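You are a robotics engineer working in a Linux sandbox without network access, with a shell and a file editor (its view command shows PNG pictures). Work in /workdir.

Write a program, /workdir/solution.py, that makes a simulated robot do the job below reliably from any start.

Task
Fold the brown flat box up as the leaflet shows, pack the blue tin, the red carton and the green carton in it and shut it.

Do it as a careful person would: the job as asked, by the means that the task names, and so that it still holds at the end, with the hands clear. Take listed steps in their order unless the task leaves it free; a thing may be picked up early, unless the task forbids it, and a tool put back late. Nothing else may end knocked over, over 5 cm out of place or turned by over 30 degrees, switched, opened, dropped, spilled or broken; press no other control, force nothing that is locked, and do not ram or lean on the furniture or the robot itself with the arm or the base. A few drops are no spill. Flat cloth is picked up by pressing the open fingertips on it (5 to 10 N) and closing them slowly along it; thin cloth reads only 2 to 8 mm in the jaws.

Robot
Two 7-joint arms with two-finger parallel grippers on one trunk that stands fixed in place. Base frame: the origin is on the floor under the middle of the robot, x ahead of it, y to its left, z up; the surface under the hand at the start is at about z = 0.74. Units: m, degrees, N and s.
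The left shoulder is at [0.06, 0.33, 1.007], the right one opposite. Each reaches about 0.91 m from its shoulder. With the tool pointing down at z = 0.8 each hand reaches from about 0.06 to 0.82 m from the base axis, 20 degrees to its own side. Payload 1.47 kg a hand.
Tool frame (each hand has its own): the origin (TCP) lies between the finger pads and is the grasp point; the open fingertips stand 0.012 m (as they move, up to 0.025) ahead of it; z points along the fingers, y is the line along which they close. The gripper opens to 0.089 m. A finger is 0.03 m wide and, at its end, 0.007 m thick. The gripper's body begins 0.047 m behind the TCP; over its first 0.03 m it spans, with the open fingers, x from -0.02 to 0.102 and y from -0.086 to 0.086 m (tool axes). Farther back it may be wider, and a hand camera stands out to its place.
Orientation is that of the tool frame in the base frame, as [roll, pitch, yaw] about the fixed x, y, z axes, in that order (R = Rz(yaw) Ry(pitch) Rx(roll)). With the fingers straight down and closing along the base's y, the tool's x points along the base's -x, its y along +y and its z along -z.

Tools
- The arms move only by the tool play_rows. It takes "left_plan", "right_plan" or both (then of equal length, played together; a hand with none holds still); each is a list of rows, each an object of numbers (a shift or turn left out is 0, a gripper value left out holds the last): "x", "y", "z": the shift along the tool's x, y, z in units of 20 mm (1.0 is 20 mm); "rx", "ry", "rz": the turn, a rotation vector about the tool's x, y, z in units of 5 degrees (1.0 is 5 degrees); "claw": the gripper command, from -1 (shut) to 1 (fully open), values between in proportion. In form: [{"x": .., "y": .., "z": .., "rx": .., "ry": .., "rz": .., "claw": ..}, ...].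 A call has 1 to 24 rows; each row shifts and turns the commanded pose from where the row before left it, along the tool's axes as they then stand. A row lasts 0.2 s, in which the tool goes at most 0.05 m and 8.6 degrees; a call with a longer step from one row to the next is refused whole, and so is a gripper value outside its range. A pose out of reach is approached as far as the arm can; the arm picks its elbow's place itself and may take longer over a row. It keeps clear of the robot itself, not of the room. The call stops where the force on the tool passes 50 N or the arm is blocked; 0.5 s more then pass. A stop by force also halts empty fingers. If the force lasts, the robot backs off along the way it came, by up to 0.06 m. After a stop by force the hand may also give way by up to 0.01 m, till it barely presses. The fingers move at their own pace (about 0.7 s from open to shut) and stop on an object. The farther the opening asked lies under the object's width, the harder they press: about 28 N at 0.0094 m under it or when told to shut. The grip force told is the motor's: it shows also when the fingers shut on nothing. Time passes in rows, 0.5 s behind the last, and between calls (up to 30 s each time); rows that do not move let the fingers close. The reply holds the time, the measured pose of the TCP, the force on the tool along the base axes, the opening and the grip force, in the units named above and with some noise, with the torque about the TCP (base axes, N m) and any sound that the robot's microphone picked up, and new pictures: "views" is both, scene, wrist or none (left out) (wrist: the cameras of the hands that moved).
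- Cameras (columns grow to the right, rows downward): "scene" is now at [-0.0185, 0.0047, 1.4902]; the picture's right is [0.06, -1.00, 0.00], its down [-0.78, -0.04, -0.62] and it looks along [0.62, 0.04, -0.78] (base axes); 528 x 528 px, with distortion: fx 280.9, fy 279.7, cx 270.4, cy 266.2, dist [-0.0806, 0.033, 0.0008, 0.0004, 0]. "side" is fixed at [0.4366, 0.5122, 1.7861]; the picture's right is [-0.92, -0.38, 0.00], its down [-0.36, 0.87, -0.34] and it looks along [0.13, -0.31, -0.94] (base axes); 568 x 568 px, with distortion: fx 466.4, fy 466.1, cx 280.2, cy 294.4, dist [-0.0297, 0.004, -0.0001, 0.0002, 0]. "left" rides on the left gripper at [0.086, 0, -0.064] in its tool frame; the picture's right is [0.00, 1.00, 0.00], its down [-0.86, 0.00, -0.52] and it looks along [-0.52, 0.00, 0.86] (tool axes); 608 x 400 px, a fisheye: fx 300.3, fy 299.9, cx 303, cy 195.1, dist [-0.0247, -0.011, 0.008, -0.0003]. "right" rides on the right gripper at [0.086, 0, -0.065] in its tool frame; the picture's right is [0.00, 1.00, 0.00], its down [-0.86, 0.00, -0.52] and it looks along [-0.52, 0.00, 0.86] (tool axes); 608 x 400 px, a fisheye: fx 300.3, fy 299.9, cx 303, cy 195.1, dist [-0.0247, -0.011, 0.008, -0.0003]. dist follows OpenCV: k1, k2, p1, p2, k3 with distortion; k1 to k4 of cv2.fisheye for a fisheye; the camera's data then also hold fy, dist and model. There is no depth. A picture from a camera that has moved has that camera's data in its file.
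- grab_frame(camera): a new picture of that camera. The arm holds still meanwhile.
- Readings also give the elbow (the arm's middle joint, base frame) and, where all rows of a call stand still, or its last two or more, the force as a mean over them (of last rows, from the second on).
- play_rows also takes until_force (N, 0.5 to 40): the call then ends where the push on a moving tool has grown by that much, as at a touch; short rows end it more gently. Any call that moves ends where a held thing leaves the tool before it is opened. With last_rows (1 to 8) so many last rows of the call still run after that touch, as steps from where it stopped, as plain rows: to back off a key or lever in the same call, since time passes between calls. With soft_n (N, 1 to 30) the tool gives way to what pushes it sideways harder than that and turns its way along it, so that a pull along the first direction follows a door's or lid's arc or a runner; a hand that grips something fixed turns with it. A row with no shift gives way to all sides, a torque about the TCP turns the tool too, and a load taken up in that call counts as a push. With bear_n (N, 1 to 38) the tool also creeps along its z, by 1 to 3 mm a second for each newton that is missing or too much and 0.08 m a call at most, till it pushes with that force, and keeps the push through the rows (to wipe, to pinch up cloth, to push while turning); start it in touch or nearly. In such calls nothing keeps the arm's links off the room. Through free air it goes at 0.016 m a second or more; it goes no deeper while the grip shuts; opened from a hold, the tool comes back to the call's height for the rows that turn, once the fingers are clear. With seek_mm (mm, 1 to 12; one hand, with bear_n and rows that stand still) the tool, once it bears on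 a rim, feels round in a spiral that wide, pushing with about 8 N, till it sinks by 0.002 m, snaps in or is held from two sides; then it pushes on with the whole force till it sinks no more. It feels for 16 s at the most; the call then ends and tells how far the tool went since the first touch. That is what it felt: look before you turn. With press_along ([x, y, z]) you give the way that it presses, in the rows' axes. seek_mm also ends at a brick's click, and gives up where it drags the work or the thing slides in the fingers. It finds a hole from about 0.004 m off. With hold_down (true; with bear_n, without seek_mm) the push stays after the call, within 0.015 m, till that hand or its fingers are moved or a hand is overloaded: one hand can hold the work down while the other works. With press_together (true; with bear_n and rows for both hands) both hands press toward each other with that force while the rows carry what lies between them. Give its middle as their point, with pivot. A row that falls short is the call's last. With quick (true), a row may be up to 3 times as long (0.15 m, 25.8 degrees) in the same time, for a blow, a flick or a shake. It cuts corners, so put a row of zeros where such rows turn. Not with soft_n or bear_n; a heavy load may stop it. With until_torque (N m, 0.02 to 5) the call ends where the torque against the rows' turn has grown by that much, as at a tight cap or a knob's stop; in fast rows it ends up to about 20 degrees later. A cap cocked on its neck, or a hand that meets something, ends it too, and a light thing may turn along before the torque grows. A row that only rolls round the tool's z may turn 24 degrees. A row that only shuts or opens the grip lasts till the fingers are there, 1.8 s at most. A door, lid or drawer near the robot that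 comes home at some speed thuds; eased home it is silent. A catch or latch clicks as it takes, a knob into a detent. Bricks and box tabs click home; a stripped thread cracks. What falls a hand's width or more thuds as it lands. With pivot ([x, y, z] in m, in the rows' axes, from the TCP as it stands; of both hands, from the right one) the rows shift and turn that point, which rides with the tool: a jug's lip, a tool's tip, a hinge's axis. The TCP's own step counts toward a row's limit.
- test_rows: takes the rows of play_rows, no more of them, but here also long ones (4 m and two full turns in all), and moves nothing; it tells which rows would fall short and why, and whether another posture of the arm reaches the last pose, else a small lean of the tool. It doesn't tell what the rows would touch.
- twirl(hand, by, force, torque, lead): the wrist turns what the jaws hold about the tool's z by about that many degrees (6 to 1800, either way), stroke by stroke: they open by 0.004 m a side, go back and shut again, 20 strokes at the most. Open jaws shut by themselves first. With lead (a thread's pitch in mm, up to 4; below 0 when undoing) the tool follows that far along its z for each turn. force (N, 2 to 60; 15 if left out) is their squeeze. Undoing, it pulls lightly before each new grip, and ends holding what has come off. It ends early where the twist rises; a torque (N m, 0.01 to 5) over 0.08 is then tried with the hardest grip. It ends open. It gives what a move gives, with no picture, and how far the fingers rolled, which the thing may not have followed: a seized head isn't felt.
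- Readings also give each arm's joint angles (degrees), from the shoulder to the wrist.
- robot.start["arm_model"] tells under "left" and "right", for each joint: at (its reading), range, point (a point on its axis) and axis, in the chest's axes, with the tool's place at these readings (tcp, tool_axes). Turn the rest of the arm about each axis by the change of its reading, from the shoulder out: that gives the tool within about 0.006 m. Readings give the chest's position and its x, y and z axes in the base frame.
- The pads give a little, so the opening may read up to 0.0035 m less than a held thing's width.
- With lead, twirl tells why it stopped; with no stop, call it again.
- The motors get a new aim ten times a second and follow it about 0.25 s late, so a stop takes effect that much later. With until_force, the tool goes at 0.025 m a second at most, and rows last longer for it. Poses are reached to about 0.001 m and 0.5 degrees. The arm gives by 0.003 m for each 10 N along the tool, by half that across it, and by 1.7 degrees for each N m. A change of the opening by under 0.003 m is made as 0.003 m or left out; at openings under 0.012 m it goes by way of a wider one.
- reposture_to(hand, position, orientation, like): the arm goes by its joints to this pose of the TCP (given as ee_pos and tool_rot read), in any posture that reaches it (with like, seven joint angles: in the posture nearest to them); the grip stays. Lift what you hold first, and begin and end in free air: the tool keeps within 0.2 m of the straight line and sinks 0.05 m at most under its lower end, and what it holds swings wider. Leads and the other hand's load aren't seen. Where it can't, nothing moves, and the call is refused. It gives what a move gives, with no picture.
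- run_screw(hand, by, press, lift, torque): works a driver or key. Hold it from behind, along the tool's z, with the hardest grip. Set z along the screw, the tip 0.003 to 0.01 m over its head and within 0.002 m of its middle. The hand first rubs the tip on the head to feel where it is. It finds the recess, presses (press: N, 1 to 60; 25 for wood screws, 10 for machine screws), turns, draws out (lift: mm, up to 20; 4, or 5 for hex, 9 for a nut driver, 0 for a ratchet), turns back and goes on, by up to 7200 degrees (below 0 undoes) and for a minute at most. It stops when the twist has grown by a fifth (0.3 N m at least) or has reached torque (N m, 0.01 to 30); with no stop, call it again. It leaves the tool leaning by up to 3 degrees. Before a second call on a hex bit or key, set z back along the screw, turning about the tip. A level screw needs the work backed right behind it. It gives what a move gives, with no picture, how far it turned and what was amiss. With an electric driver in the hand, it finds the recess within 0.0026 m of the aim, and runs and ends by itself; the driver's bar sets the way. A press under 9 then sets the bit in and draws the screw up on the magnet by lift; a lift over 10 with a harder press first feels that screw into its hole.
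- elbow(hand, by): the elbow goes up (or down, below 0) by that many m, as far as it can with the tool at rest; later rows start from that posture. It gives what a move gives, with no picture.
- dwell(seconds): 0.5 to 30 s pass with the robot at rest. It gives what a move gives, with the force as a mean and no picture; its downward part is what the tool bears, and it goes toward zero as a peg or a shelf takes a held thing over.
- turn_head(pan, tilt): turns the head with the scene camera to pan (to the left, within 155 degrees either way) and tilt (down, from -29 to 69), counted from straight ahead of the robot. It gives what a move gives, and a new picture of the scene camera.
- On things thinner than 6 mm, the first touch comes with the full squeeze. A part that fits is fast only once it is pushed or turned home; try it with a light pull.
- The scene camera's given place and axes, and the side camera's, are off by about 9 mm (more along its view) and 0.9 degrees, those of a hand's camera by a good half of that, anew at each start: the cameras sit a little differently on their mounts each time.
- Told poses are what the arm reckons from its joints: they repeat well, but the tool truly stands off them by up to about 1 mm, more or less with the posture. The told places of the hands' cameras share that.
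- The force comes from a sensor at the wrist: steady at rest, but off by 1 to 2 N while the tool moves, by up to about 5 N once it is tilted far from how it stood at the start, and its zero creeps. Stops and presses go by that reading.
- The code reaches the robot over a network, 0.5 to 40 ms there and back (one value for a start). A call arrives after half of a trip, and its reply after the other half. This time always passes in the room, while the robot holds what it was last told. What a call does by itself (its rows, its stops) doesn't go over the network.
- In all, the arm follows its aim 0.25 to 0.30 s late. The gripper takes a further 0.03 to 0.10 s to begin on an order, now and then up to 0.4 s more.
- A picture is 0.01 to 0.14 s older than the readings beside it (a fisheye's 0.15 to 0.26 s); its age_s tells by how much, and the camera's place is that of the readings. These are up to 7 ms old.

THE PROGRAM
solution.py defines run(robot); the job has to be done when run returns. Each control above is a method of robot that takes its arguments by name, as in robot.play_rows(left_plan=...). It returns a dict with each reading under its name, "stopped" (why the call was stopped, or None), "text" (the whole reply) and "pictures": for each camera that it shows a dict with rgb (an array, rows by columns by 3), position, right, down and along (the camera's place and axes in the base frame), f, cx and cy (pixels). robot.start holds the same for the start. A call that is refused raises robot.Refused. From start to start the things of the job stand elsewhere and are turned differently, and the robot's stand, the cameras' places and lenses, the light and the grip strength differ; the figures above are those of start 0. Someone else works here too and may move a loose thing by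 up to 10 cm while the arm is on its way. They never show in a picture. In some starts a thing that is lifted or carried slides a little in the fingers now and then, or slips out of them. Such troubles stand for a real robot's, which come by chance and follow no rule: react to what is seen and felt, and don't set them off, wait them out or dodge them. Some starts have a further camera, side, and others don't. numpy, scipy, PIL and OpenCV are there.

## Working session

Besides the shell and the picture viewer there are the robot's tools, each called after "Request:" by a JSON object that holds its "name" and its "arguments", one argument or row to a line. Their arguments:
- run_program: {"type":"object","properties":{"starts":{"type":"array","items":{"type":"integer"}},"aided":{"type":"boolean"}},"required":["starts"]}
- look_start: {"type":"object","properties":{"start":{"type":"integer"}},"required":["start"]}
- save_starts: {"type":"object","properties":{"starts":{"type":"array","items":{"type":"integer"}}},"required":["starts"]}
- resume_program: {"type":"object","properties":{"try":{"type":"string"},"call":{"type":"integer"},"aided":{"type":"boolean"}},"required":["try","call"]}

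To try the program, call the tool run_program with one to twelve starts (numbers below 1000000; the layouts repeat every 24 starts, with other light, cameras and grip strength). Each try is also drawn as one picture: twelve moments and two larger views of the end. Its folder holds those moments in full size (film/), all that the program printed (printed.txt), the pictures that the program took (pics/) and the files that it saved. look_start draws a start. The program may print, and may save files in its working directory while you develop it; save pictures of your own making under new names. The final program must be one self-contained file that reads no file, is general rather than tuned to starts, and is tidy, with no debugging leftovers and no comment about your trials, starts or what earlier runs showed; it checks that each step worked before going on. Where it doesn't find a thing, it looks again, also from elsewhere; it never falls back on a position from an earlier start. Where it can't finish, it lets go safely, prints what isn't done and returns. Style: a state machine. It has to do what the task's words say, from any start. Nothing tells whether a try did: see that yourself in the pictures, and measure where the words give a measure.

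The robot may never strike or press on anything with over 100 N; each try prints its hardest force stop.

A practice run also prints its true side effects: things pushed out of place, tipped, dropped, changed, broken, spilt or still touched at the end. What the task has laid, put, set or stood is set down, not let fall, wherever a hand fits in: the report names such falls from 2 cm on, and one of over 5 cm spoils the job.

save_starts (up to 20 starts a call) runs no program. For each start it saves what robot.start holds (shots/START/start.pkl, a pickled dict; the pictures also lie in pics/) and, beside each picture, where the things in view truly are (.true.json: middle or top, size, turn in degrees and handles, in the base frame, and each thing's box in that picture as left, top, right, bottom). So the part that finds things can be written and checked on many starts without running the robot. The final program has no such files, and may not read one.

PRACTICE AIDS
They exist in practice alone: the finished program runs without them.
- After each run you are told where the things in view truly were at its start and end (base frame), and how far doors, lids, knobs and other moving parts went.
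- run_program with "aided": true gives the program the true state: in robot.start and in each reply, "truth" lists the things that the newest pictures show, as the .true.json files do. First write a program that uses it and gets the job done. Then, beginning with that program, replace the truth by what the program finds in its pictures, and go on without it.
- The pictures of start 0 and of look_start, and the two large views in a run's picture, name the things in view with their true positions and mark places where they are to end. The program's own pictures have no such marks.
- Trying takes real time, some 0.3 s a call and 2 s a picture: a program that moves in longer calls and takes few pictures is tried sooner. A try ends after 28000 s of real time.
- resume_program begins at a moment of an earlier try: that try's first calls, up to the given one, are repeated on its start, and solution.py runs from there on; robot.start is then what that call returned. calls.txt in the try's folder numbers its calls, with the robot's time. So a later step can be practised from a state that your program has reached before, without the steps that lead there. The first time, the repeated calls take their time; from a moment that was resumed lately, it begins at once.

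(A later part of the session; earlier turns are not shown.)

```bash
cd /workdir && sed -n 1,420p solution.py
```

```text
"""Folds a flat mailer box, packs three goods in it and shuts it.

Lengths are in mm, angles in degrees and forces in N. Poses are 4 x 4 matrices.
The box's own frame has its origin on the table under the middle of the floor
panel, y toward the lid and x toward the side that lies far from the robot.
"""
from contextlib import suppress
from itertools import product, zip_longest

import cv2
import numpy as np
from scipy.spatial.transform import Rotation

X, Y, Z = np.eye(3)


# ---------------------------------------------------------------- geometry

def sin(angle):
    return np.sin(np.radians(angle))


def cos(angle):
    return np.cos(np.radians(angle))


def wrap(angle):
    return (angle + 180) % 360 - 180


def heading(vector):
    return np.degrees(np.arctan2(vector[1], vector[0]))


def level(angle):
    """The level unit vector with that heading."""
    return np.array([cos(angle), sin(angle), 0.0 * angle])


def frame(axes=np.eye(3), origin=(0, 0, 0)):
    pose = np.eye(4)
    pose[:3, :3], pose[:3, 3] = axes, origin
    return pose


def shift(*vector):
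    return frame(origin=np.ravel(vector))


def turn(axis, angle, about=(0, 0, 0)):
    axes = Rotation.from_rotvec(np.radians(angle) * np.asarray(axis, float)).as_matrix()
    return frame(axes, about - axes @ about)


def carry(pose, points):
    return np.asarray(points, float) @ pose[:3, :3].T + pose[:3, 3]


def difference(start, end):
    """The shift and the rotation vector from one pose to another, in the first one's axes."""
    step = np.linalg.inv(start) @ end
    return step[:3, 3], np.degrees(Rotation.from_matrix(step[:3, :3]).as_rotvec())


def pointing(camera, lean=0, toward=0):
    """A hand that points down, its camera on one heading and its body leaning toward another."""
    down = frame(np.column_stack([level(camera), level(camera - 90), -Z]))
    return turn(level(toward + 90), lean) @ down


def lengthwise(yaw):
    """A hand that points down on a long thing, its camera at the end that is easier to reach."""
    return pointing(wrap(2 * (yaw - 25)) / 2 + 25)


def tip_ahead(opening):
    """How far the fingertips stand ahead of the TCP."""
    return np.sqrt(55 ** 2 - (opening / 2 - 9) ** 2) - 29.9


TIP = tip_ahead(0)
FINGER = 15           # half a finger's width
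OPEN = 89
CAMERA = 86, 0, -64   # its place on the hand
WRIST = 247           # from the TCP back to the wrist
WRIST_OFFSET = 76     # and from there across to the forearm's end


def place(point, attitude, spot=(0, 0, TIP)):
    """The pose with that attitude which brings a spot of the hand to a point."""
    axes = attitude[:3, :3]
    return frame(axes, np.asarray(point, float) - axes @ spot)


def foremost(attitude, direction):
    """The spot of the shut fingertips that meets first what lies in that direction."""
    across = np.clip(3 * np.asarray(direction) @ attitude[:3, :2], -1, 1)
    return (FINGER * across[0], 6.5 * across[1], TIP)


def aligned(x, z):
    return frame(np.column_stack([x, np.cross(z, x), z]))


# ------------------------------------------------------------------ motion

class Trouble(Exception):
    """A step did not go as it should."""


class LostHold(Trouble):
    """What was between the fingers has left them."""


def check(fact, trouble):
    if not fact:
        raise Trouble(trouble)


def coax(move, *arguments, **options):
    """Takes a move up again where card that springs about in the fingers has stopped it."""
    for _ in range(3):
        with suppress(Trouble):
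            return move(*arguments, **options)


class Hand:
    """One arm: its readings, the pose that it was last sent to, and its moves."""

    def __init__(self, body, side):
        self.body, self.side = body, side
        self.outward = 1 if side == "left" else -1
        chest = np.array(body.reading["chest position"])
        self.shoulder = 1000 * (chest + body.reading["arm_model"][side]["point"][0])
        self.aim = self.pose
        self.pressing = False
        self.drawn = np.zeros(3)      # how far the hand has drawn back while it presses

    def read(self, name):
        return self.body.reading[f"{self.side}_{name}"]

    @property
    def pose(self):
        axes = Rotation.from_euler("xyz", self.read("tool_rot"), degrees=True).as_matrix()
        return frame(axes, 1000 * np.array(self.read("ee_pos")))

    @property
    def force(self):
        return np.array(self.read("contact_force"))

    @property
    def opening(self):
        return 1000 * self.read("grip_width")

    @property
    def holds(self):
        return self.read("gripper_force") > 5 and self.opening > 1

    @property
    def height(self):
        """How far the fingertips are above the table."""
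        return carry(self.pose, (0, 0, tip_ahead(self.opening)))[2] - TABLE

    def rows(self, path, step=45, spin=8.4, openings=()):
        """Rows through the poses. The jaws set out for each opening as its pose is reached."""
        rows, last = [], self.aim
        for goal, opening in zip_longest(path, openings):
            move, twist = difference(last, goal)
            count = int(np.ceil(max(np.linalg.norm(move) / step, np.linalg.norm(twist) / spin, 1)))
            back = Rotation.from_rotvec(-np.radians(twist) / count).as_matrix()
            for _ in range(count):
                values = np.r_[move / count / 20, twist / count / 5]
                rows.append(dict(zip(("x", "y", "z", "rx", "ry", "rz"), values.tolist())))
                move = back @ move
            if opening is not None:
                rows[-1]["claw"] = float(np.clip(2 * opening / OPEN - 1, -1, 1))
            last = goal
        return rows

    def arrive(self, goal):
        """Makes sure that the hand is at its goal, as far as it doesn't give way to a load."""
        move, twist = difference(self.pose, goal)
        slack = np.linalg.norm(self.force)
        there = np.linalg.norm(move) < 8 + slack and np.linalg.norm(twist) < 3 + slack / 5
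        self.aim = goal if there else self.pose
        check(there, f"the {self.side} hand fell short of a pose")

    def move(self, path, step=45, spin=8.4, openings=()):
        """Goes through the poses, by at most a step and a spin a row."""
        self.body.play({self: self.rows(path, step, spin, openings)})
        self.arrive(path[-1])

    def feel(self, goal, force, step=3):
        """Goes toward a goal till it meets a force. True if it did."""
        if self.body.play({self: self.rows([goal], step)}, until_force=force):
            return True
        self.arrive(goal)
        return False

    def weigh(self, seconds=1):
        """The mean force on the hand while it rests for a while."""
        self.body.wait(seconds)
        return self.force

    def grip(self, opening):
        self.move([self.aim], openings=[opening])

    def press(self, force, drag=(0, 0, 0)):
        """Bears down on what the hand touches, and goes on doing so while the other one works.

        The load bends the arm outward, so the hand draws back till it drags only as asked.
        """
        self.drawn, draw = np.zeros(3), -0.15 * force * level(self.bearing(self.pose))
        for _ in range(4):
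            self.drawn += draw
            path = [shift(part * draw) @ self.aim for part in (0.25, 0.5, 0.75, 1)]
            self.body.play({self: self.rows(path)}, bear_n=force, hold_down=True,
                           press_along=(-Z @ self.pose[:3, :3]).tolist())
            draw = 0.4 * (self.force + drag) * (1, 1, 0)
            if np.linalg.norm(draw) < 1:
                break
        self.pressing = True

    def release(self):
        if self.pressing:
            self.aim = self.pose
            path = [shift(z * Z - self.drawn) @ self.aim for z in (18, 35)]
            self.body.play({self: self.rows(path, 6)})
            self.aim = self.pose

    def bearing(self, pose):
        """The heading of the wrist from the shoulder."""
        return heading(carry(pose, (0, 0, -WRIST)) - self.shoulder)

    def split(self, pose):
        """A pose's lean as a rotation vector, its camera's heading, and that from the arm's."""
        tilt = np.cross(-Z, pose[:3, 2])
        tilt *= np.arctan2(np.linalg.norm(tilt), -pose[2, 2]) / max(np.linalg.norm(tilt), 1e-9)
        camera = heading(Rotation.from_rotvec(-tilt).apply(pose[:3, 0]))
        return tilt, camera, wrap(camera - self.bearing(pose))

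    def way(self, start, goal):
        """Poses from one to another that turn the wrist the way in which it doesn't wind up."""
        (tilt0, camera0, wrist0), (tilt1, camera1, wrist1) = self.split(start), self.split(goal)
        joint = self.read("joint angles")[6] * self.outward
        if abs(joint) > 100:
            wrist0 = joint + wrap(wrist0 - joint)
        roll = wrist1 - wrist0 + wrap(camera1 - camera0 - wrist1 + wrist0)
        count = int(np.ceil(max(np.linalg.norm(goal[:3, 3] - start[:3, 3]) / 42, 1,
                                np.hypot(roll, np.degrees(np.linalg.norm(tilt1 - tilt0))) / 7.8)))
        path = []
        for part in np.arange(1, count + 1) / count:
            lean = Rotation.from_rotvec(tilt0 + part * (tilt1 - tilt0)).as_matrix()
            path.append(frame(lean @ pointing(camera0 + part * roll)[:3, :3],
                              start[:3, 3] + part * (goal[:3, 3] - start[:3, 3])))
        return path

    def travel(self, goal, height, opening=None):
        """Up to a height above the table, across, and down to the goal."""
        self.release()
        start, over = (shift(0, 0, max(0, TABLE + height - pose[2, 3])) @ pose
                       for pose in (self.aim, goal))
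        self.move([start, *self.way(start, over), goal], openings=[None, opening])


class Body:
    """The robot: its two hands, its latest readings and what it has heard."""

    def __init__(self, robot):
        self.robot = robot
        self.reading = dict(robot.start)
        self.hands = self.left, self.right = Hand(self, "left"), Hand(self, "right")
        self.clicks = 0

    def call(self, name, **arguments):
        try:
            reply = getattr(self.robot, name)(**arguments)
        except self.robot.Refused as refusal:
            raise Trouble(f"{name} was refused: {refusal}") from None
        self.reading.update(reply)
        self.clicks += sum(line.count("click") for line in reply["text"].splitlines()
                           if line.startswith("heard"))
        if reply["stopped"]:
            for hand in self.hands:
                hand.aim = hand.pose
        return reply

    def play(self, plans, **options):
        """Plays rows for one hand or both. True if the force that was waited for ended them."""
        count = max(map(len, plans.values()))
        for hand in plans:
            hand.pressing = False
        for first in range(0, count, 24):
            part = {f"{hand.side}_plan": (rows + [{}] * count)[first:min(first + 24, count)]
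                    for hand, rows in plans.items()}
            stopped = self.call("play_rows", **part, **options)["stopped"]
            if stopped and "held thing" in stopped:
                raise LostHold(stopped)
            if stopped:
                check("as was asked" in stopped, stopped)
                return True
        return False

    def together(self, goals, opening=None):
        """Takes both hands through free air to their goals at once."""
        self.play({hand: hand.rows(hand.way(hand.aim, goal), openings=[opening])
                   for hand, goal in goals.items()})
        for hand, goal in goals.items():
            hand.arrive(goal)

    def wait(self, seconds):
        self.call("dwell", seconds=seconds)

    def views(self, *cameras):
        self.wait(0.5)
        return [View(camera, self.call("grab_frame", camera=camera)["pictures"][camera])
                for camera in cameras]


# ----------------------------------------------------------------- the box

TABLE = 740.0         # the height of its top
CARD = 3.0            # thickness
WALL = 48.0           # a wall's height, from hinge to edge
HINGE_X, HINGE_Y = 101.5, 81.6
EAR_Y, WING_X = 78.2, 97.2
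TOP_Y, INNER_Y, INNER_END = -129.5, -136.4, -183.5
LID_Y, FLAP_Y, FLAP_END = 129.7, 282.7, 322.7
RIDGE_Y, RIDGE_Z = -82.5, 50.0      # the outer edge of the rolled front wall
NEAR, FAR, FRONT, BACK = -1, 1, -1, 1
SIDE = {NEAR: "near", FAR: "far"}
END = {FRONT: "front", BACK: "back"}
GOODS = {             # length, width and height; place in the box
    "blue tin": ((124, 56, 19), (0, 41)),
    "red carton": ((96, 46, 20), (-36, -30)),
    "green carton": ((62, 42, 18), (53, -30)),
}


def mirrored(half):
    return half + [(-x, y) for x, y in half[::-1]]


def list_panels():
    """Each panel's parent, a point on its hinge, the hinge's axis and its outline when flat."""
    panels = {
        "floor": (None, (0, 0), X, mirrored([(HINGE_X, -HINGE_Y), (HINGE_X, HINGE_Y)])),
        "front wall": ("floor", (0, -HINGE_Y), -X, mirrored([(102, TOP_Y), (102, -HINGE_Y)])),
        "wall top": ("front wall", (0, TOP_Y), -X, mirrored([(97.5, INNER_Y), (97.5, TOP_Y)])),
        "inner wall": ("wall top", (0, INNER_Y), -X, mirrored(
            [(41, INNER_END), (42, INNER_END - 2), (73, INNER_END - 2), (74, INNER_END),
             (97, INNER_END), (97, INNER_Y)])),
        "back wall": ("floor", (0, HINGE_Y), X, mirrored([(101.5, HINGE_Y), (101.5, LID_Y)])),
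        "lid": ("back wall", (0, LID_Y), X, mirrored([(WING_X, LID_Y), (WING_X, FLAP_Y)])),
        "flap": ("lid", (0, FLAP_Y), X, mirrored([(92, FLAP_Y), (81, FLAP_END)])),
    }
    for s, side in SIDE.items():
        def sided(outline):
            return [(s * x, y) for x, y in outline][::s]
        rim = HINGE_X + WALL
        panels[f"{side} side"] = ("floor", (s * HINGE_X, 0), -s * Y, sided(
            [(HINGE_X, -EAR_Y), (rim, -EAR_Y), (rim, EAR_Y), (HINGE_X, EAR_Y)]))
        for e, reach in ((FRONT, 137), (BACK, 132)):
            ear = [(103.5, EAR_Y), (148, EAR_Y), (148, reach - 19), (138, reach), (103.5, reach)]
            panels[f"{side} {END[e]} ear"] = (f"{side} side", (0, e * EAR_Y), e * X,
                                              sided([(x, e * y) for x, y in ear][::e]))
        panels[f"{side} wing"] = ("lid", (s * WING_X, 0), -s * Y, sided(
            [(WING_X, 135), (108, 139), (119, 148), (129, 162), (137.2, 179), (137.2, 261),
             (WING_X, 275)]))
    return panels


PANELS = list_panels()


def folding(name, angles):
    """The pose that takes a panel from the flat blank to where these folds put it."""
    parent, point, axis, _ = PANELS[name]
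    if parent is None:
        return np.eye(4)
    return folding(parent, angles) @ turn(axis, angles.get(name, 0), (*point, CARD / 2))


def standing(box):
    """The frame of a box: a dict of its x, y and yaw, and of its folds by their panels' names."""
    return shift(box["x"], box["y"], TABLE) @ turn(Z, box["yaw"])


def list_rim():
    """Points along all panels' outlines: their panels, places and outlines' directions."""
    rim = []
    for number, (_, _, _, outline) in enumerate(PANELS.values()):
        corners = np.array([(*corner, CARD / 2) for corner in outline])
        for start, end in zip(corners, np.roll(corners, -1, axis=0)):
            length = np.linalg.norm(end - start)
            for part in np.linspace(0, 1, int(length / 7) + 1, endpoint=False):
                along = (end - start) / length
                rim.append((number, start + part * (end - start), along * (part > 0)))
    return [np.array(column) for column in zip(*rim)]


RIM_PANEL, RIM, RIM_ALONG = list_rim()


def folded(box, panels, points):
    """Where points of the flat blank, each on the panel with that number, are on a box."""
    poses = standing(box) @ np.array([folding(name, box) for name in PANELS])
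    return np.einsum("nij,...nj->...ni", poses[panels, :3, :3], points) + poses[panels, :3, 3]


# ------------------------------------------------------------------- sight

ROUGH = {"x": 30, "y": 30, "yaw": 5}      # how far the head camera may be wrong about the box


class View:
    """A picture, and the camera that took it."""

    def __init__(self, camera, picture):
        self.camera, self.lens = camera, picture
```

```bash
cd /workdir && sed -n 420,900p solution.py
```

```text
        self.camera, self.lens = camera, picture
        self.pose = frame(np.column_stack([picture[axis] for axis in ("right", "down", "along")]),
                          1000 * np.array(picture["position"]))
        self.colour = cv2.GaussianBlur(picture["rgb"].astype(np.float32), (0, 0), 0.8)
        self.light = self.colour.mean(axis=2)
        brown = self.colour[..., 0] - self.colour[..., 2]
        self.warmth = brown / (3 * self.light + 15)
        self.tan = brown / (self.light + np.percentile(self.light, 70)) / 1.5     # alike in shade

    def project(self, points, mount):
        """The pixels of some points, with the camera shifted and turned on its mount."""
        pose = self.pose @ frame(Rotation.from_rotvec(np.radians(mount[3:])).as_matrix(), mount[:3])
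        x, y, z = np.moveaxis(carry(np.linalg.inv(pose), points), -1, 0)
        lens, k = self.lens, self.lens["dist"]
        if lens["model"] == "fisheye":
            radius = np.hypot(x, y) + 1e-9
            angle = np.minimum(np.arctan2(radius, z), 1.5)
            scale = angle * np.polyval([*k[3::-1], 1], angle ** 2) / radius
            u, v = x * scale, y * scale
        else:
            a, b = np.clip([x, y] / np.maximum(z, 1), -2, 2)
            square = a * a + b * b
            scale = np.polyval([k[4], k[1], k[0], 1], square)
            u = a * scale + 2 * k[2] * a * b + k[3] * (square + 2 * a * a)
            v = b * scale + 2 * k[3] * a * b + k[2] * (square + 2 * b * b)
        return np.stack([lens["cx"] + lens["f"] * u, lens["cy"] + lens["fy"] * v], axis=-1)


def sample(image, pixels):
    """An image's values at a grid of pixels; zero outside it."""
    return cv2.remap(image, pixels.astype(np.float32), None, cv2.INTER_LINEAR)


class Sight:
    """Finds the box in pictures by the edges of its card against things of a cooler colour."""

    def __init__(self):
        self.mounts = {camera: np.zeros(6) for camera in ("left", "right", "scene")}

    def silhouette(self, view, box):
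        """The rim's points that are seen against the background, their pixels and normals."""
        layers = RIM + np.array([-1, 0, 1])[:, None, None] * Z * CARD / 2
        pixels = view.project(folded(box, RIM_PANEL, np.r_[layers, [RIM + RIM_ALONG]]),
                              self.mounts[view.camera])
        covered = np.zeros(view.light.shape, np.uint8)
        for number in range(len(PANELS)):
            for outline in pixels[:3, RIM_PANEL == number]:
                cv2.fillPoly(covered, [np.int32(16 * outline)], 1, shift=4)
        along = pixels[3] - pixels[1]
        length = np.linalg.norm(along, axis=1, keepdims=True)
        size = np.array(covered.shape[::-1])
        found = []
        for side in (-1, 1):
            normal = side * along[:, ::-1] * (1, -1) / np.maximum(length, 1e-6)
            outer = np.argmax((pixels[:3] * normal).sum(axis=2), axis=0), np.arange(len(RIM))
            edge = pixels[outer]
            beside = sample(covered, edge[:, None] + normal[:, None] * np.c_[[2.5, 5, 8]])
            keep = ((length[:, 0] > 0.1) & ~beside.any(axis=1)
                    & (edge > 8).all(axis=1) & (edge < size - 8).all(axis=1))
            found.append((RIM_PANEL[keep], layers[outer][keep], edge[keep], normal[keep]))
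        return [np.concatenate(column) for column in zip(*found)]

    def match(self, view, box, reach):
        """The edges in the picture that lie within some pixels of the box's silhouette.

        Also gives the panels of all the silhouette's points that nothing black hides.
        """
        panels, points, pixels, normals = self.silhouette(view, box)
        offsets = np.arange(-reach - 3, reach + 3.1, 0.5)
        line = pixels[:, None] + normals[:, None] * offsets[:, None]
        if not len(line):
            return panels, points, pixels, normals, panels
        tan, light = sample(view.tan, line), sample(view.light, line)
        middle = offsets[4:-4]
        lit = np.minimum(light[:, :-8], light[:, 8:]) > 0.4 * np.percentile(light[:, 0], 60)
        drop = (tan[:, 1:-7] - tan[:, 7:-1]) * lit
        best = np.argmax((drop * np.exp(-0.5 * (middle / reach) ** 2))[:, 1:-1], axis=1) + 1
        before, peak, after = (drop[np.arange(len(best)), best + step] for step in (-1, 0, 1))
        offset = middle[best] + (before - after) / np.minimum(before - 2 * peak + after, -1e-6) / 4
        keep = (peak > 0.025) & (peak >= before) & (peak >= after) & (np.minimum(before, after) > 0)
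        return (panels[keep], points[keep], (pixels + normals * offset[:, None])[keep],
                normals[keep], panels[lit[:, len(middle) // 2]])

    def misses(self, view, box, matched):
        """By how many pixels the silhouette passes the edges that were matched to it."""
        panels, points, pixels, normals, _ = matched
        seen = view.project(folded(box, panels, points), self.mounts[view.camera])
        return ((seen - pixels) * normals).sum(axis=1)

    def solve(self, views, matches, box, guess, doubts, scale, cameras=()):
        """Adjusts the doubted figures of the box, and some cameras' mounts, to matched edges."""
        names = list(doubts)
        expected = np.r_[[guess[name] for name in names], np.zeros(6 * len(cameras))]
        spread = np.r_[list(doubts.values()), np.tile([6, 6, 6, 0.6, 0.6, 0.6], len(cameras))]

        def misses(values):
            box.update(zip(names, values))
            self.mounts.update(zip(cameras, values[len(names):].reshape(-1, 6)))
            return np.concatenate([self.misses(view, box, matched)
                                   for view, matched in zip(views, matches)])

        values = np.concatenate([[box[name] for name in names], *map(self.mounts.get, cameras)])
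        start = misses(values)
        slope = np.column_stack([misses(values + step) - start
                                 for step in 0.01 * np.diag(spread)]) / 0.01
        step, rest = np.zeros(len(values)), (expected - values) / spread
        for width in (4 * scale, 2 * scale, scale, scale):
            weighted = slope.T / (1 + ((start + slope @ step) / width) ** 2) / (1 + scale) ** 2
            stiffness = weighted @ slope + np.eye(len(values))
            step = np.linalg.solve(stiffness, rest - weighted @ start)
        misses(values + step * spread)

    def fit(self, views, guess, doubts, reaches=(24, 16, 10, 6, 4, 3)):
        """The box, near a guess, that suits the pictures best."""
        box = dict(guess)
        for reach in reaches:
            matches = [self.match(view, box, reach) for view in views]
            self.solve(views, matches, box, guess, doubts, reach / 5)
        return box

    def locate(self, views, guess, doubts):
        """As fit, but each fold that is in much doubt is first tried over its whole range."""
        def merit(box):
            hits, share = self.support(views, box, reach=6)
            return hits - 0.5 * (hits / share - hits) if hits else -np.inf

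        box = self.fit(views, guess, {name: doubts[name] for name in ("x", "y", "yaw")})
        for name in [name for name in doubts if name in PANELS and doubts[name] > 10]:
            angles = np.arange(0, min(guess[name] + 3 * doubts[name], 130), 5.0)
            box = max((dict(box, **{name: angle}) for angle in angles), key=merit)
        return self.fit(views, box, doubts, (16, 10, 6, 4, 3))

    def support(self, views, box, names=PANELS, reach=3):
        """How many points of these panels' silhouettes lie on edges, and what share that is."""
        numbers = [list(PANELS).index(name) for name in names]
        hits = total = 0
        for view in views:
            matched = self.match(view, box, reach)
            close = abs(self.misses(view, box, matched)) < 0.7 * reach
            hits += np.isin(matched[0][close], numbers).sum()
            total += np.isin(matched[4], numbers).sum()
        return hits, hits / max(total, 1)

    def calibrate(self, views, guess):
        """Finds how the cameras sit on their mounts, from several views of the flat blank."""
        cameras = sorted({view.camera for view in views})
        matches = [self.match(view, self.fit([view], guess, ROUGH, (36, 24, 16, 10, 6)), 5)
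                   for view in views]
        box = dict(guess)
        for reach in (6, 4, 3):
            self.solve(views, matches, box, guess, ROUGH, reach / 5, cameras)
            matches = [self.match(view, box, reach) for view in views]
        return box

    def from_above(self, view, image, height, middle, size, pitch):
        """An image laid out on a square of a level plane, and the places of its pixels."""
        steps = np.arange(-size / 2, size / 2, pitch)
        places = np.dstack(np.meshgrid(middle[0] + steps, middle[1] + steps, height, indexing="ij"))
        return sample(image, view.project(places, self.mounts[view.camera])), places

    def search(self, view, box, yaws, radius):
        """The box, looked for that far around: by its shape in warm colours, then by edges."""
        pitch, half = 6, 65
        middle = np.array([box["x"], box["y"]])
        warmth, places = self.from_above(view, cv2.blur(view.warmth, (3, 3)), TABLE, middle,
                                         2 * (radius + half * pitch), pitch)
        ahead = np.linalg.norm(places[..., :2] - (550, 100), axis=2) < 350
        table = np.percentile(warmth[ahead], 25)
        card = np.float32((warmth > table + 0.022) & (warmth < table + 0.2))
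        eye, found = view.pose[:3, 3], []
        for yaw in yaws:
            rays = folded(dict(box, yaw=yaw), RIM_PANEL, RIM) - eye
            cast = (eye + rays * (TABLE - eye[2]) / rays[:, 2:])[:, :2] - middle
            shape = np.zeros((2 * half + 1,) * 2, np.float32)
            for number in range(len(PANELS)):
                outline = cast[RIM_PANEL == number, ::-1] / pitch + half
                cv2.fillPoly(shape, [np.int32(16 * outline)], 1, shift=4)
            ring = cv2.dilate(shape, np.ones((9, 9))) - shape
            scores = cv2.matchTemplate(card, shape / shape.sum() - ring / ring.sum(), cv2.TM_CCORR)
            _, score, _, (column, row) = cv2.minMaxLoc(scores)
            x, y, _ = places[row + half, column + half]
            found.append((score, dict(box, x=x, y=y, yaw=yaw)))
        found.sort(key=lambda candidate: -candidate[0])
        boxes = [self.fit([view], guess, ROUGH, (8, 5, 3)) for _, guess in found[:10]]
        return max(boxes, key=lambda box: self.support([view], box)[0])

    def find_goods(self, view, name, near, radius, flat=True):
        """The middle and the heading of one of the goods, by its colour and its size, or None.

        One that needn't lie flat has to be seen from straight above.
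        """
        (length, width, height), _ = GOODS[name]
        red, green, blue = np.moveaxis(np.log(view.colour + 4), -1, 0)
        tint = {"red carton": red - np.maximum(green, blue) - 0.2,
                "green carton": green - np.maximum(red, blue),
                "blue tin": blue - red + 0.25}[name]
        pitch = radius / 200
        layers = [self.from_above(view, tint, TABLE + 4 + z, near, 2 * radius, pitch)
                  for z in ((0, height) if flat else (28, 28))]
        lettering = np.ones((int(4 / pitch) * 2 + 1,) * 2)
        solid = np.minimum(*[cv2.morphologyEx(layer, cv2.MORPH_CLOSE, lettering)
                             for layer, _ in layers])
        places, found = np.float32(layers[0][1][..., :2]), []
        for least in np.arange(0.04, 0.8, 0.025):
            for outline in cv2.findContours(np.uint8(solid > least), cv2.RETR_LIST,
                                            cv2.CHAIN_APPROX_SIMPLE)[0]:
                points = places[outline[:, 0, 1], outline[:, 0, 0]]
                middle, sides, angle = cv2.minAreaRect(points)
                misfit = np.array([max(sides) / length, min(sides) / width,
                                   cv2.contourArea(points, True) / (np.prod(sides) + 1)]) - 1
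                if (abs(misfit) < (0.22 if flat else (0.45, 0.7, 0.25))).all():
                    found.append((1 / (0.05 + np.linalg.norm(misfit)), np.array(middle),
                                  angle + 90 * (sides[0] < sides[1])))
        if not found:
            return None
        merits, middles, angles = map(np.array, zip(*found))
        alike = np.linalg.norm(middles[:, None] - middles, axis=2) < 10
        weights = alike[np.argmax(alike @ merits)] * merits ** 2
        return weights @ middles / weights.sum(), heading(level(2 * angles)[:2] @ weights) / 2


# ------------------------------------------------------- room on the table

def patch(*rectangles):
    """Points 20 mm apart at most that fill some rectangles (x from, x to, y from, y to)."""
    return [(x, y, 0) for x0, x1, y0, y1 in rectangles
            for x in np.linspace(x0, x1, (x1 - x0) // 20 + 2)
            for y in np.linspace(y0, y1, (y1 - y0) // 20 + 2)]


def stances(*hands):
    """Poses of a hand, each from its fingertips' place, its lean and that lean's heading."""
    return np.array([place(point, pointing(0, lean, toward)) for point, lean, toward in hands])


# What a stage of the work needs: some distance from the robot, free room for the card and the
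# hands, the table under some points, and the most cramped and stretched poses of each arm in reach.
FOLDING = {
    "nearest": 340,
    "free": patch((-135, 140, 130, 325), (-150, 175, -140, 200), (175, 190, -100, 100),
                  (-100, 100, -185, -140), (-15, 70, -225, -185)),
    "borne": [(-70, -80, 0), (-60, 80, 0), (0, -195, 0)],
    "left": stances(((-134, 116, 20), 38, 98), ((-55, -76, 56), 25, 90), ((165, -25, 70), 0, 0),
                    ((140, 116, 60), 16, 72)),
    "right": stances(((-30, -170, 90), 50, -90), ((-30, -130, 20), 30, 90),
                     ((140, -116, 60), 16, -72)),
}
LIDDING = {
    "nearest": 404,
    "free": patch((-135, 140, -115, 325), (-20, 20, 325, 470)),
    "borne": [(-110, -85, 0), (-110, 85, 0), (-10, 330, 0)],
    "left": stances(((-125, 220, 120), 35, 100), ((-130, 205, 35), 0, 0),
                    ((125, 240, 150), 30, 80)),
    "right": stances(((0, -90, 48), 35, -90), ((0, 39, 100), 0, 0), ((53, -28, 100), 0, 0)),
}
REACH = {"left": (185, 605), "right": (290, 615)}     # from the shoulder to the forearm's end


def laid(sites, points):
    """Where points in the box's frame are with the box at each site (rows of x, y and yaw)."""
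    (x, y, yaw), (u, v, w) = sites.T[..., None], np.transpose(points)
    return np.dstack(np.broadcast_arrays(x + u * cos(yaw) - v * sin(yaw),
                                         y + u * sin(yaw) + v * cos(yaw), TABLE + w))


class Room:
    """What lies and stands round the blank, from the head camera's picture of the table."""

    PITCH = 4

    def __init__(self, sight, view, box, shoulders):
        self.shoulders = shoulders
        self.goods = {name: sight.find_goods(view, name, (450, -50), 400) for name in GOODS}
        self.homes = dict(self.goods)
        tones = np.dstack([np.log(view.light + 10), 4 * view.warmth])
        tones, places = sight.from_above(view, tones, TABLE, (500, 100), 1600, self.PITCH)
        self.corner = places[0, 0, :2]
        edges = np.linalg.norm(np.dstack(np.gradient(tones, axis=(0, 1))), axis=2) > 0.068

        blank, rim = np.zeros(edges.shape, np.uint8), self.cells(folded(box, RIM_PANEL, RIM))
        for number in range(len(PANELS)):
            cv2.fillPoly(blank, [rim[RIM_PANEL == number, ::-1]], 1)
        seen, eye = cv2.dilate(blank, np.ones((7, 7))) == 0, view.pose[:3, 3]
        for shoulder in shoulders.values():
            hidden = eye + (shoulder - eye) * (TABLE - eye[2]) / (shoulder[2] - eye[2])
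            seen &= np.linalg.norm(places - hidden, axis=2) > 230

        ahead = seen & (abs(places[..., 1]) < 350)
        lines = (cv2.dilate(np.uint8(edges), np.ones((3, 1))) & ahead).sum(axis=1)
        x = places[:, 0, 0]
        rims = x[(x < box["x"] - 60) & (lines > 0.85 * ahead.sum(axis=1))]
        self.brink = max(rims - 2 * self.PITCH, default=box["x"] - 150)
        edges &= seen & (places[..., 0] > self.brink + 4 * self.PITCH)
        self.clearance = self.PITCH * cv2.distanceTransform(np.uint8(~edges), cv2.DIST_L2, 5)

    def cells(self, points):
        return np.int32(np.round((points[..., :2] - self.corner) / self.PITCH))

    def crowding(self, sites, points, margin):
        """How badly, at each site, these points come within a margin of other things."""
        rows, columns = np.moveaxis(self.cells(laid(sites, points)), -1, 0)
        short = np.clip(1 - self.clearance[rows, columns] / margin, 0, 1) ** 2
        return 30 * short.max(axis=1) + short.sum(axis=1)

    def site(self, box, needs):
        """The best place for the box that it can be slid to from where it is."""
        here = np.array([box["x"], box["y"], box["yaw"]])
        sites = np.mgrid[needs["nearest"]:620:8, 0:320:10, -30:31:3].reshape(3, -1).T
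        cost = abs(sites - here) @ (0.004, 0.004, 0.02)
        overhang = np.clip(self.brink - laid(sites, needs["borne"])[..., 0], 0, None)
        cost += (overhang ** 2).sum(axis=1) / 25
        for side, (least, most) in REACH.items():
            wrists = [laid(sites, needs[side][:, :3] @ (0, 0, back - WRIST, 1)) for back in (0, 1)]
            arm = wrists[0] - self.shoulders[side]
            along = (arm * (wrists[1] - wrists[0])).sum(axis=2)
            reach = np.hypot(along, np.sqrt((arm ** 2).sum(axis=2) - along ** 2) - WRIST_OFFSET)
            cost += ((reach - np.clip(reach, least, most)) ** 2).sum(axis=1) / 100
        sites, cost = sites[cost < cost.min() + 60], cost[cost < cost.min() + 60]
        cost += self.crowding(sites, needs["free"], 28)
        card = carry(np.linalg.inv(standing(box)), folded(box, RIM_PANEL, RIM))[::4]
        for part in (0.25, 0.5, 0.75):
            cost += self.crowding(here + part * (sites - here), card, 8) / 3
        return dict(zip(("x", "y", "yaw"), map(float, sites[np.argmin(cost)])))


# ----------------------------------------------------------------- the job

PLACE = {"x": 6, "y": 6, "yaw": 2}                # how far a box may be from where it was left
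PINNED = {"x": 1, "y": 1, "yaw": 0.5}             # and one that has been held down meanwhile
SIDES = {"near side": 4, "far side": 4}
LID = {"back wall": 4, "lid": 4}
BITE = 2.5            # how far over the bottom of one of the goods the fingertips grip it
CARRYING = 100        # the height of the TCP at which it clears the walls, even after a slide
RESTING = [0, -45, 0, 130, 0, 90, 60]             # the posture of an arm that stands back

# Grasps on one of the goods: how far off its middle, in lengths, and the room left in the jaws.
GRASPS = [(0, 16), (0, 7), (0.3, 14), (-0.3, 14), (0.52, 14), (-0.52, 14)]

# How the floor is held down: the fingertip's spot, the hand's attitude, its force and its drag.
FROM_AFAR = (25, -20), pointing(-50, 34, 40), 30, -6 * X
FROM_THE_FRONT = (-25, -25), pointing(-85, 20, 230), 30, 6 * X
FROM_BEHIND = (0, 52), pointing(-20, 33, 90), 26, -2 * Y
IN_THE_TRAY = (0, 0), pointing(-85, 18, 250), 30, 2 * Y


class Job:
    """The steps of the job. Each can be begun again once both hands have been taken clear."""

    def __init__(self, robot):
        self.body = Body(robot)
        self.left, self.right = self.body.hands
        self.sight = Sight()
        self.box = self.room = None
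        self.attempt = 0
        self.carried = None       # which of the goods the right hand has, and a pose to put it back
        self.laid = set()         # those that have been set down in their places

    # .... moving and looking in the box's frame

    def at(self, point, attitude, spot=(0, 0, TIP)):
        return standing(self.box) @ place(point, attitude, spot)

    def top(self):
        return folded(self.box, RIM_PANEL, RIM)[:, 2].max() - TABLE

    def go(self, hand, pose, opening=None):
        """Takes a hand over the top of the box to a pose."""
        hand.travel(pose, self.top() + 55, opening)

    def spared(self, hand, camera, point):
        """The camera's heading nearest to this one that doesn't wind the wrist up to its stop."""
        wrist = hand.split(self.at(point, pointing(camera)))[2]
        return camera + np.clip(wrist, -162, 162) - wrist

    def look(self, hand, point, camera, doubts=PLACE, opening=None):
        """Measures the box with a hand's camera. Gives the view."""
        self.go(hand, self.at(point, pointing(self.spared(hand, camera, point))), opening)
        views = self.body.views(hand.side)
        box = self.sight.locate(views, self.box, doubts)
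        hits, share = self.sight.support(views, box)
        check(hits > 25 and share > 0.27, "the box is not seen where it was")
        moved = np.hypot(box["x"] - self.box["x"], box["y"] - self.box["y"])
        self.box = box
        check(moved < 12, "the box has been moved")
        return views[0]

    def need(self, name, least, most=120):
        check(least <= self.box[name] <= most, f"the {name} stands at {self.box[name]:.0f} degrees")

    def hold(self, hand, spot, attitude, force, drag):
        """Pins the box to the table with a fingertip on its floor."""
        if not hand.pressing:
            self.go(hand, self.at((*spot, CARD + 12), attitude), opening=0)
            check(hand.feel(self.at((*spot, CARD - 7), attitude), 3), "no floor under the finger")
            hand.press(force, standing(self.box)[:3, :3] @ drag)

    def across(self, outward, hinge, along, attitude):
        """A finger's poses before a panel, by its reach beyond the hinge and its height."""
        def at(reach, z, aside=0):
            point = level(outward) * (hinge + reach) + level(outward + 90) * (along + aside) + z * Z
            return self.at(point, attitude, foremost(attitude, -level(outward)))
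        return at

    def pry(self, hand, at, length, force, angle):
        """Lifts a panel off the table by the friction of a fingertip pressed on its edge.

        True if the edge has stayed on the finger all the way.
        """
        self.go(hand, at(length + 8, 12), opening=0)
        away = (at(1, 0) - at(0, 0))[:3, 3]
        free, reach, low = hand.force, length + 8, -2
        hand.move([at(reach, 4), at(reach, low)], step=2)
        for push in range(6):
            missing, bearing = force - (hand.force - free) @ away, hand.force[2] - free[2]
            if push and missing < 1.5 and hand.height < CARD / 2:
                break
            reach -= min(0.65 * missing, 6) + 5 * (push == 0)
            low += min(0.4 * (bearing - 2), 3) if bearing > 0.7 else -0.5 - hand.height
            hand.move([at(reach, low)], step=2)
        check(missing < 0.3 * force, "the panel's edge is not felt")
        off = (hand.pose - at(length - 0.4, 0))[:3] @ (0, 0, TIP, 1) @ away
        hand.move([at(reach * cos(a), low + (length + 3 * reach) / 4 * sin(a))
                   for a in np.linspace(0, angle, 21)[1:]])
        pushing = hand.weigh()
        hand.move([at(length + 8, hand.height)], step=max(8, length / 8))
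        self.box["x"], self.box["y"], _ = standing(self.box)[:3, 3] + off * away
        return (pushing - hand.weigh()) @ away > 0.9

    def push_up(self, hand, at, length):
        """Pushes a panel whose edge is off the table upright."""
        outside = length + max(8, length / 10)
        hand.travel(at(outside, 16), 0, opening=0)
        hand.move([at(outside, 4)], step=4)
        wide, high = 0.98 * length - 1, 0.85 * length
        hand.move([at(wide * cos(a) + 1.5 * sin(a), max(high * sin(a) - 5, 4))
                   for a in range(5, 91, 5)], step=25)

    # .... the steps

    def stand_back(self):
        """Both arms to a known posture, clear of the head camera's view."""
        spots = {hand: np.array([330, 345 * hand.outward, TABLE + 380]) for hand in self.body.hands}
        with suppress(Trouble):
            self.body.together({hand: shift(spot) @ pointing(60 * hand.outward)
                                for hand, spot in spots.items()}, OPEN)
        for hand, spot in spots.items():
            self.body.call("reposture_to", hand=hand.side, position=(spot / 1000).tolist(),
                           orientation=[180, 0, 60 * hand.outward], like=RESTING)
            hand.aim = hand.pose

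    def survey(self):
        """Pictures of the box from four sides."""
        over = shift(np.clip(self.box["x"], 400, 540), np.clip(self.box["y"], 100, 220),
                     TABLE + max(0, self.top() - 130))
        views = []
        for poses in ((((0, 170, 200), 60), ((-20, -130, 200), -60)),
                      (((60, 110, 180), -30), ((-150, -120, 180), 160))):
            self.body.together({hand: over @ place(point, pointing(camera))
                                for hand, (point, camera) in zip(self.body.hands, poses)})
            views += self.body.views("left", "right")
        return views

    def find_blank(self):
        self.stand_back()
        self.body.call("turn_head", pan=(10, -10, 30)[self.attempt % 3], tilt=58)
        views = self.body.views("scene")
        self.sight = Sight()
        flat = dict(dict.fromkeys(PANELS, 0.0), x=500, y=150, yaw=0)
        self.box = self.sight.search(views[0], flat, range(-180, 180, 3), 650)
        views += self.survey()
        self.box = self.sight.calibrate(views, self.box)
        check(min(self.sight.support([view], self.box)[1] for view in views) > 0.4,
              "the flat box is not found")
        self.room = Room(self.sight, views[0], self.box,
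                         {hand.side: hand.shoulder for hand in self.body.hands})

    def fold_side(self, s):
        holder, hand = self.body.hands[::-s]
        name = f"{SIDE[s]} side"
        along, aside = (20, 15) if s == NEAR else (-25, 80)
        self.hold(holder, *(FROM_AFAR if s == NEAR else FROM_THE_FRONT))
```

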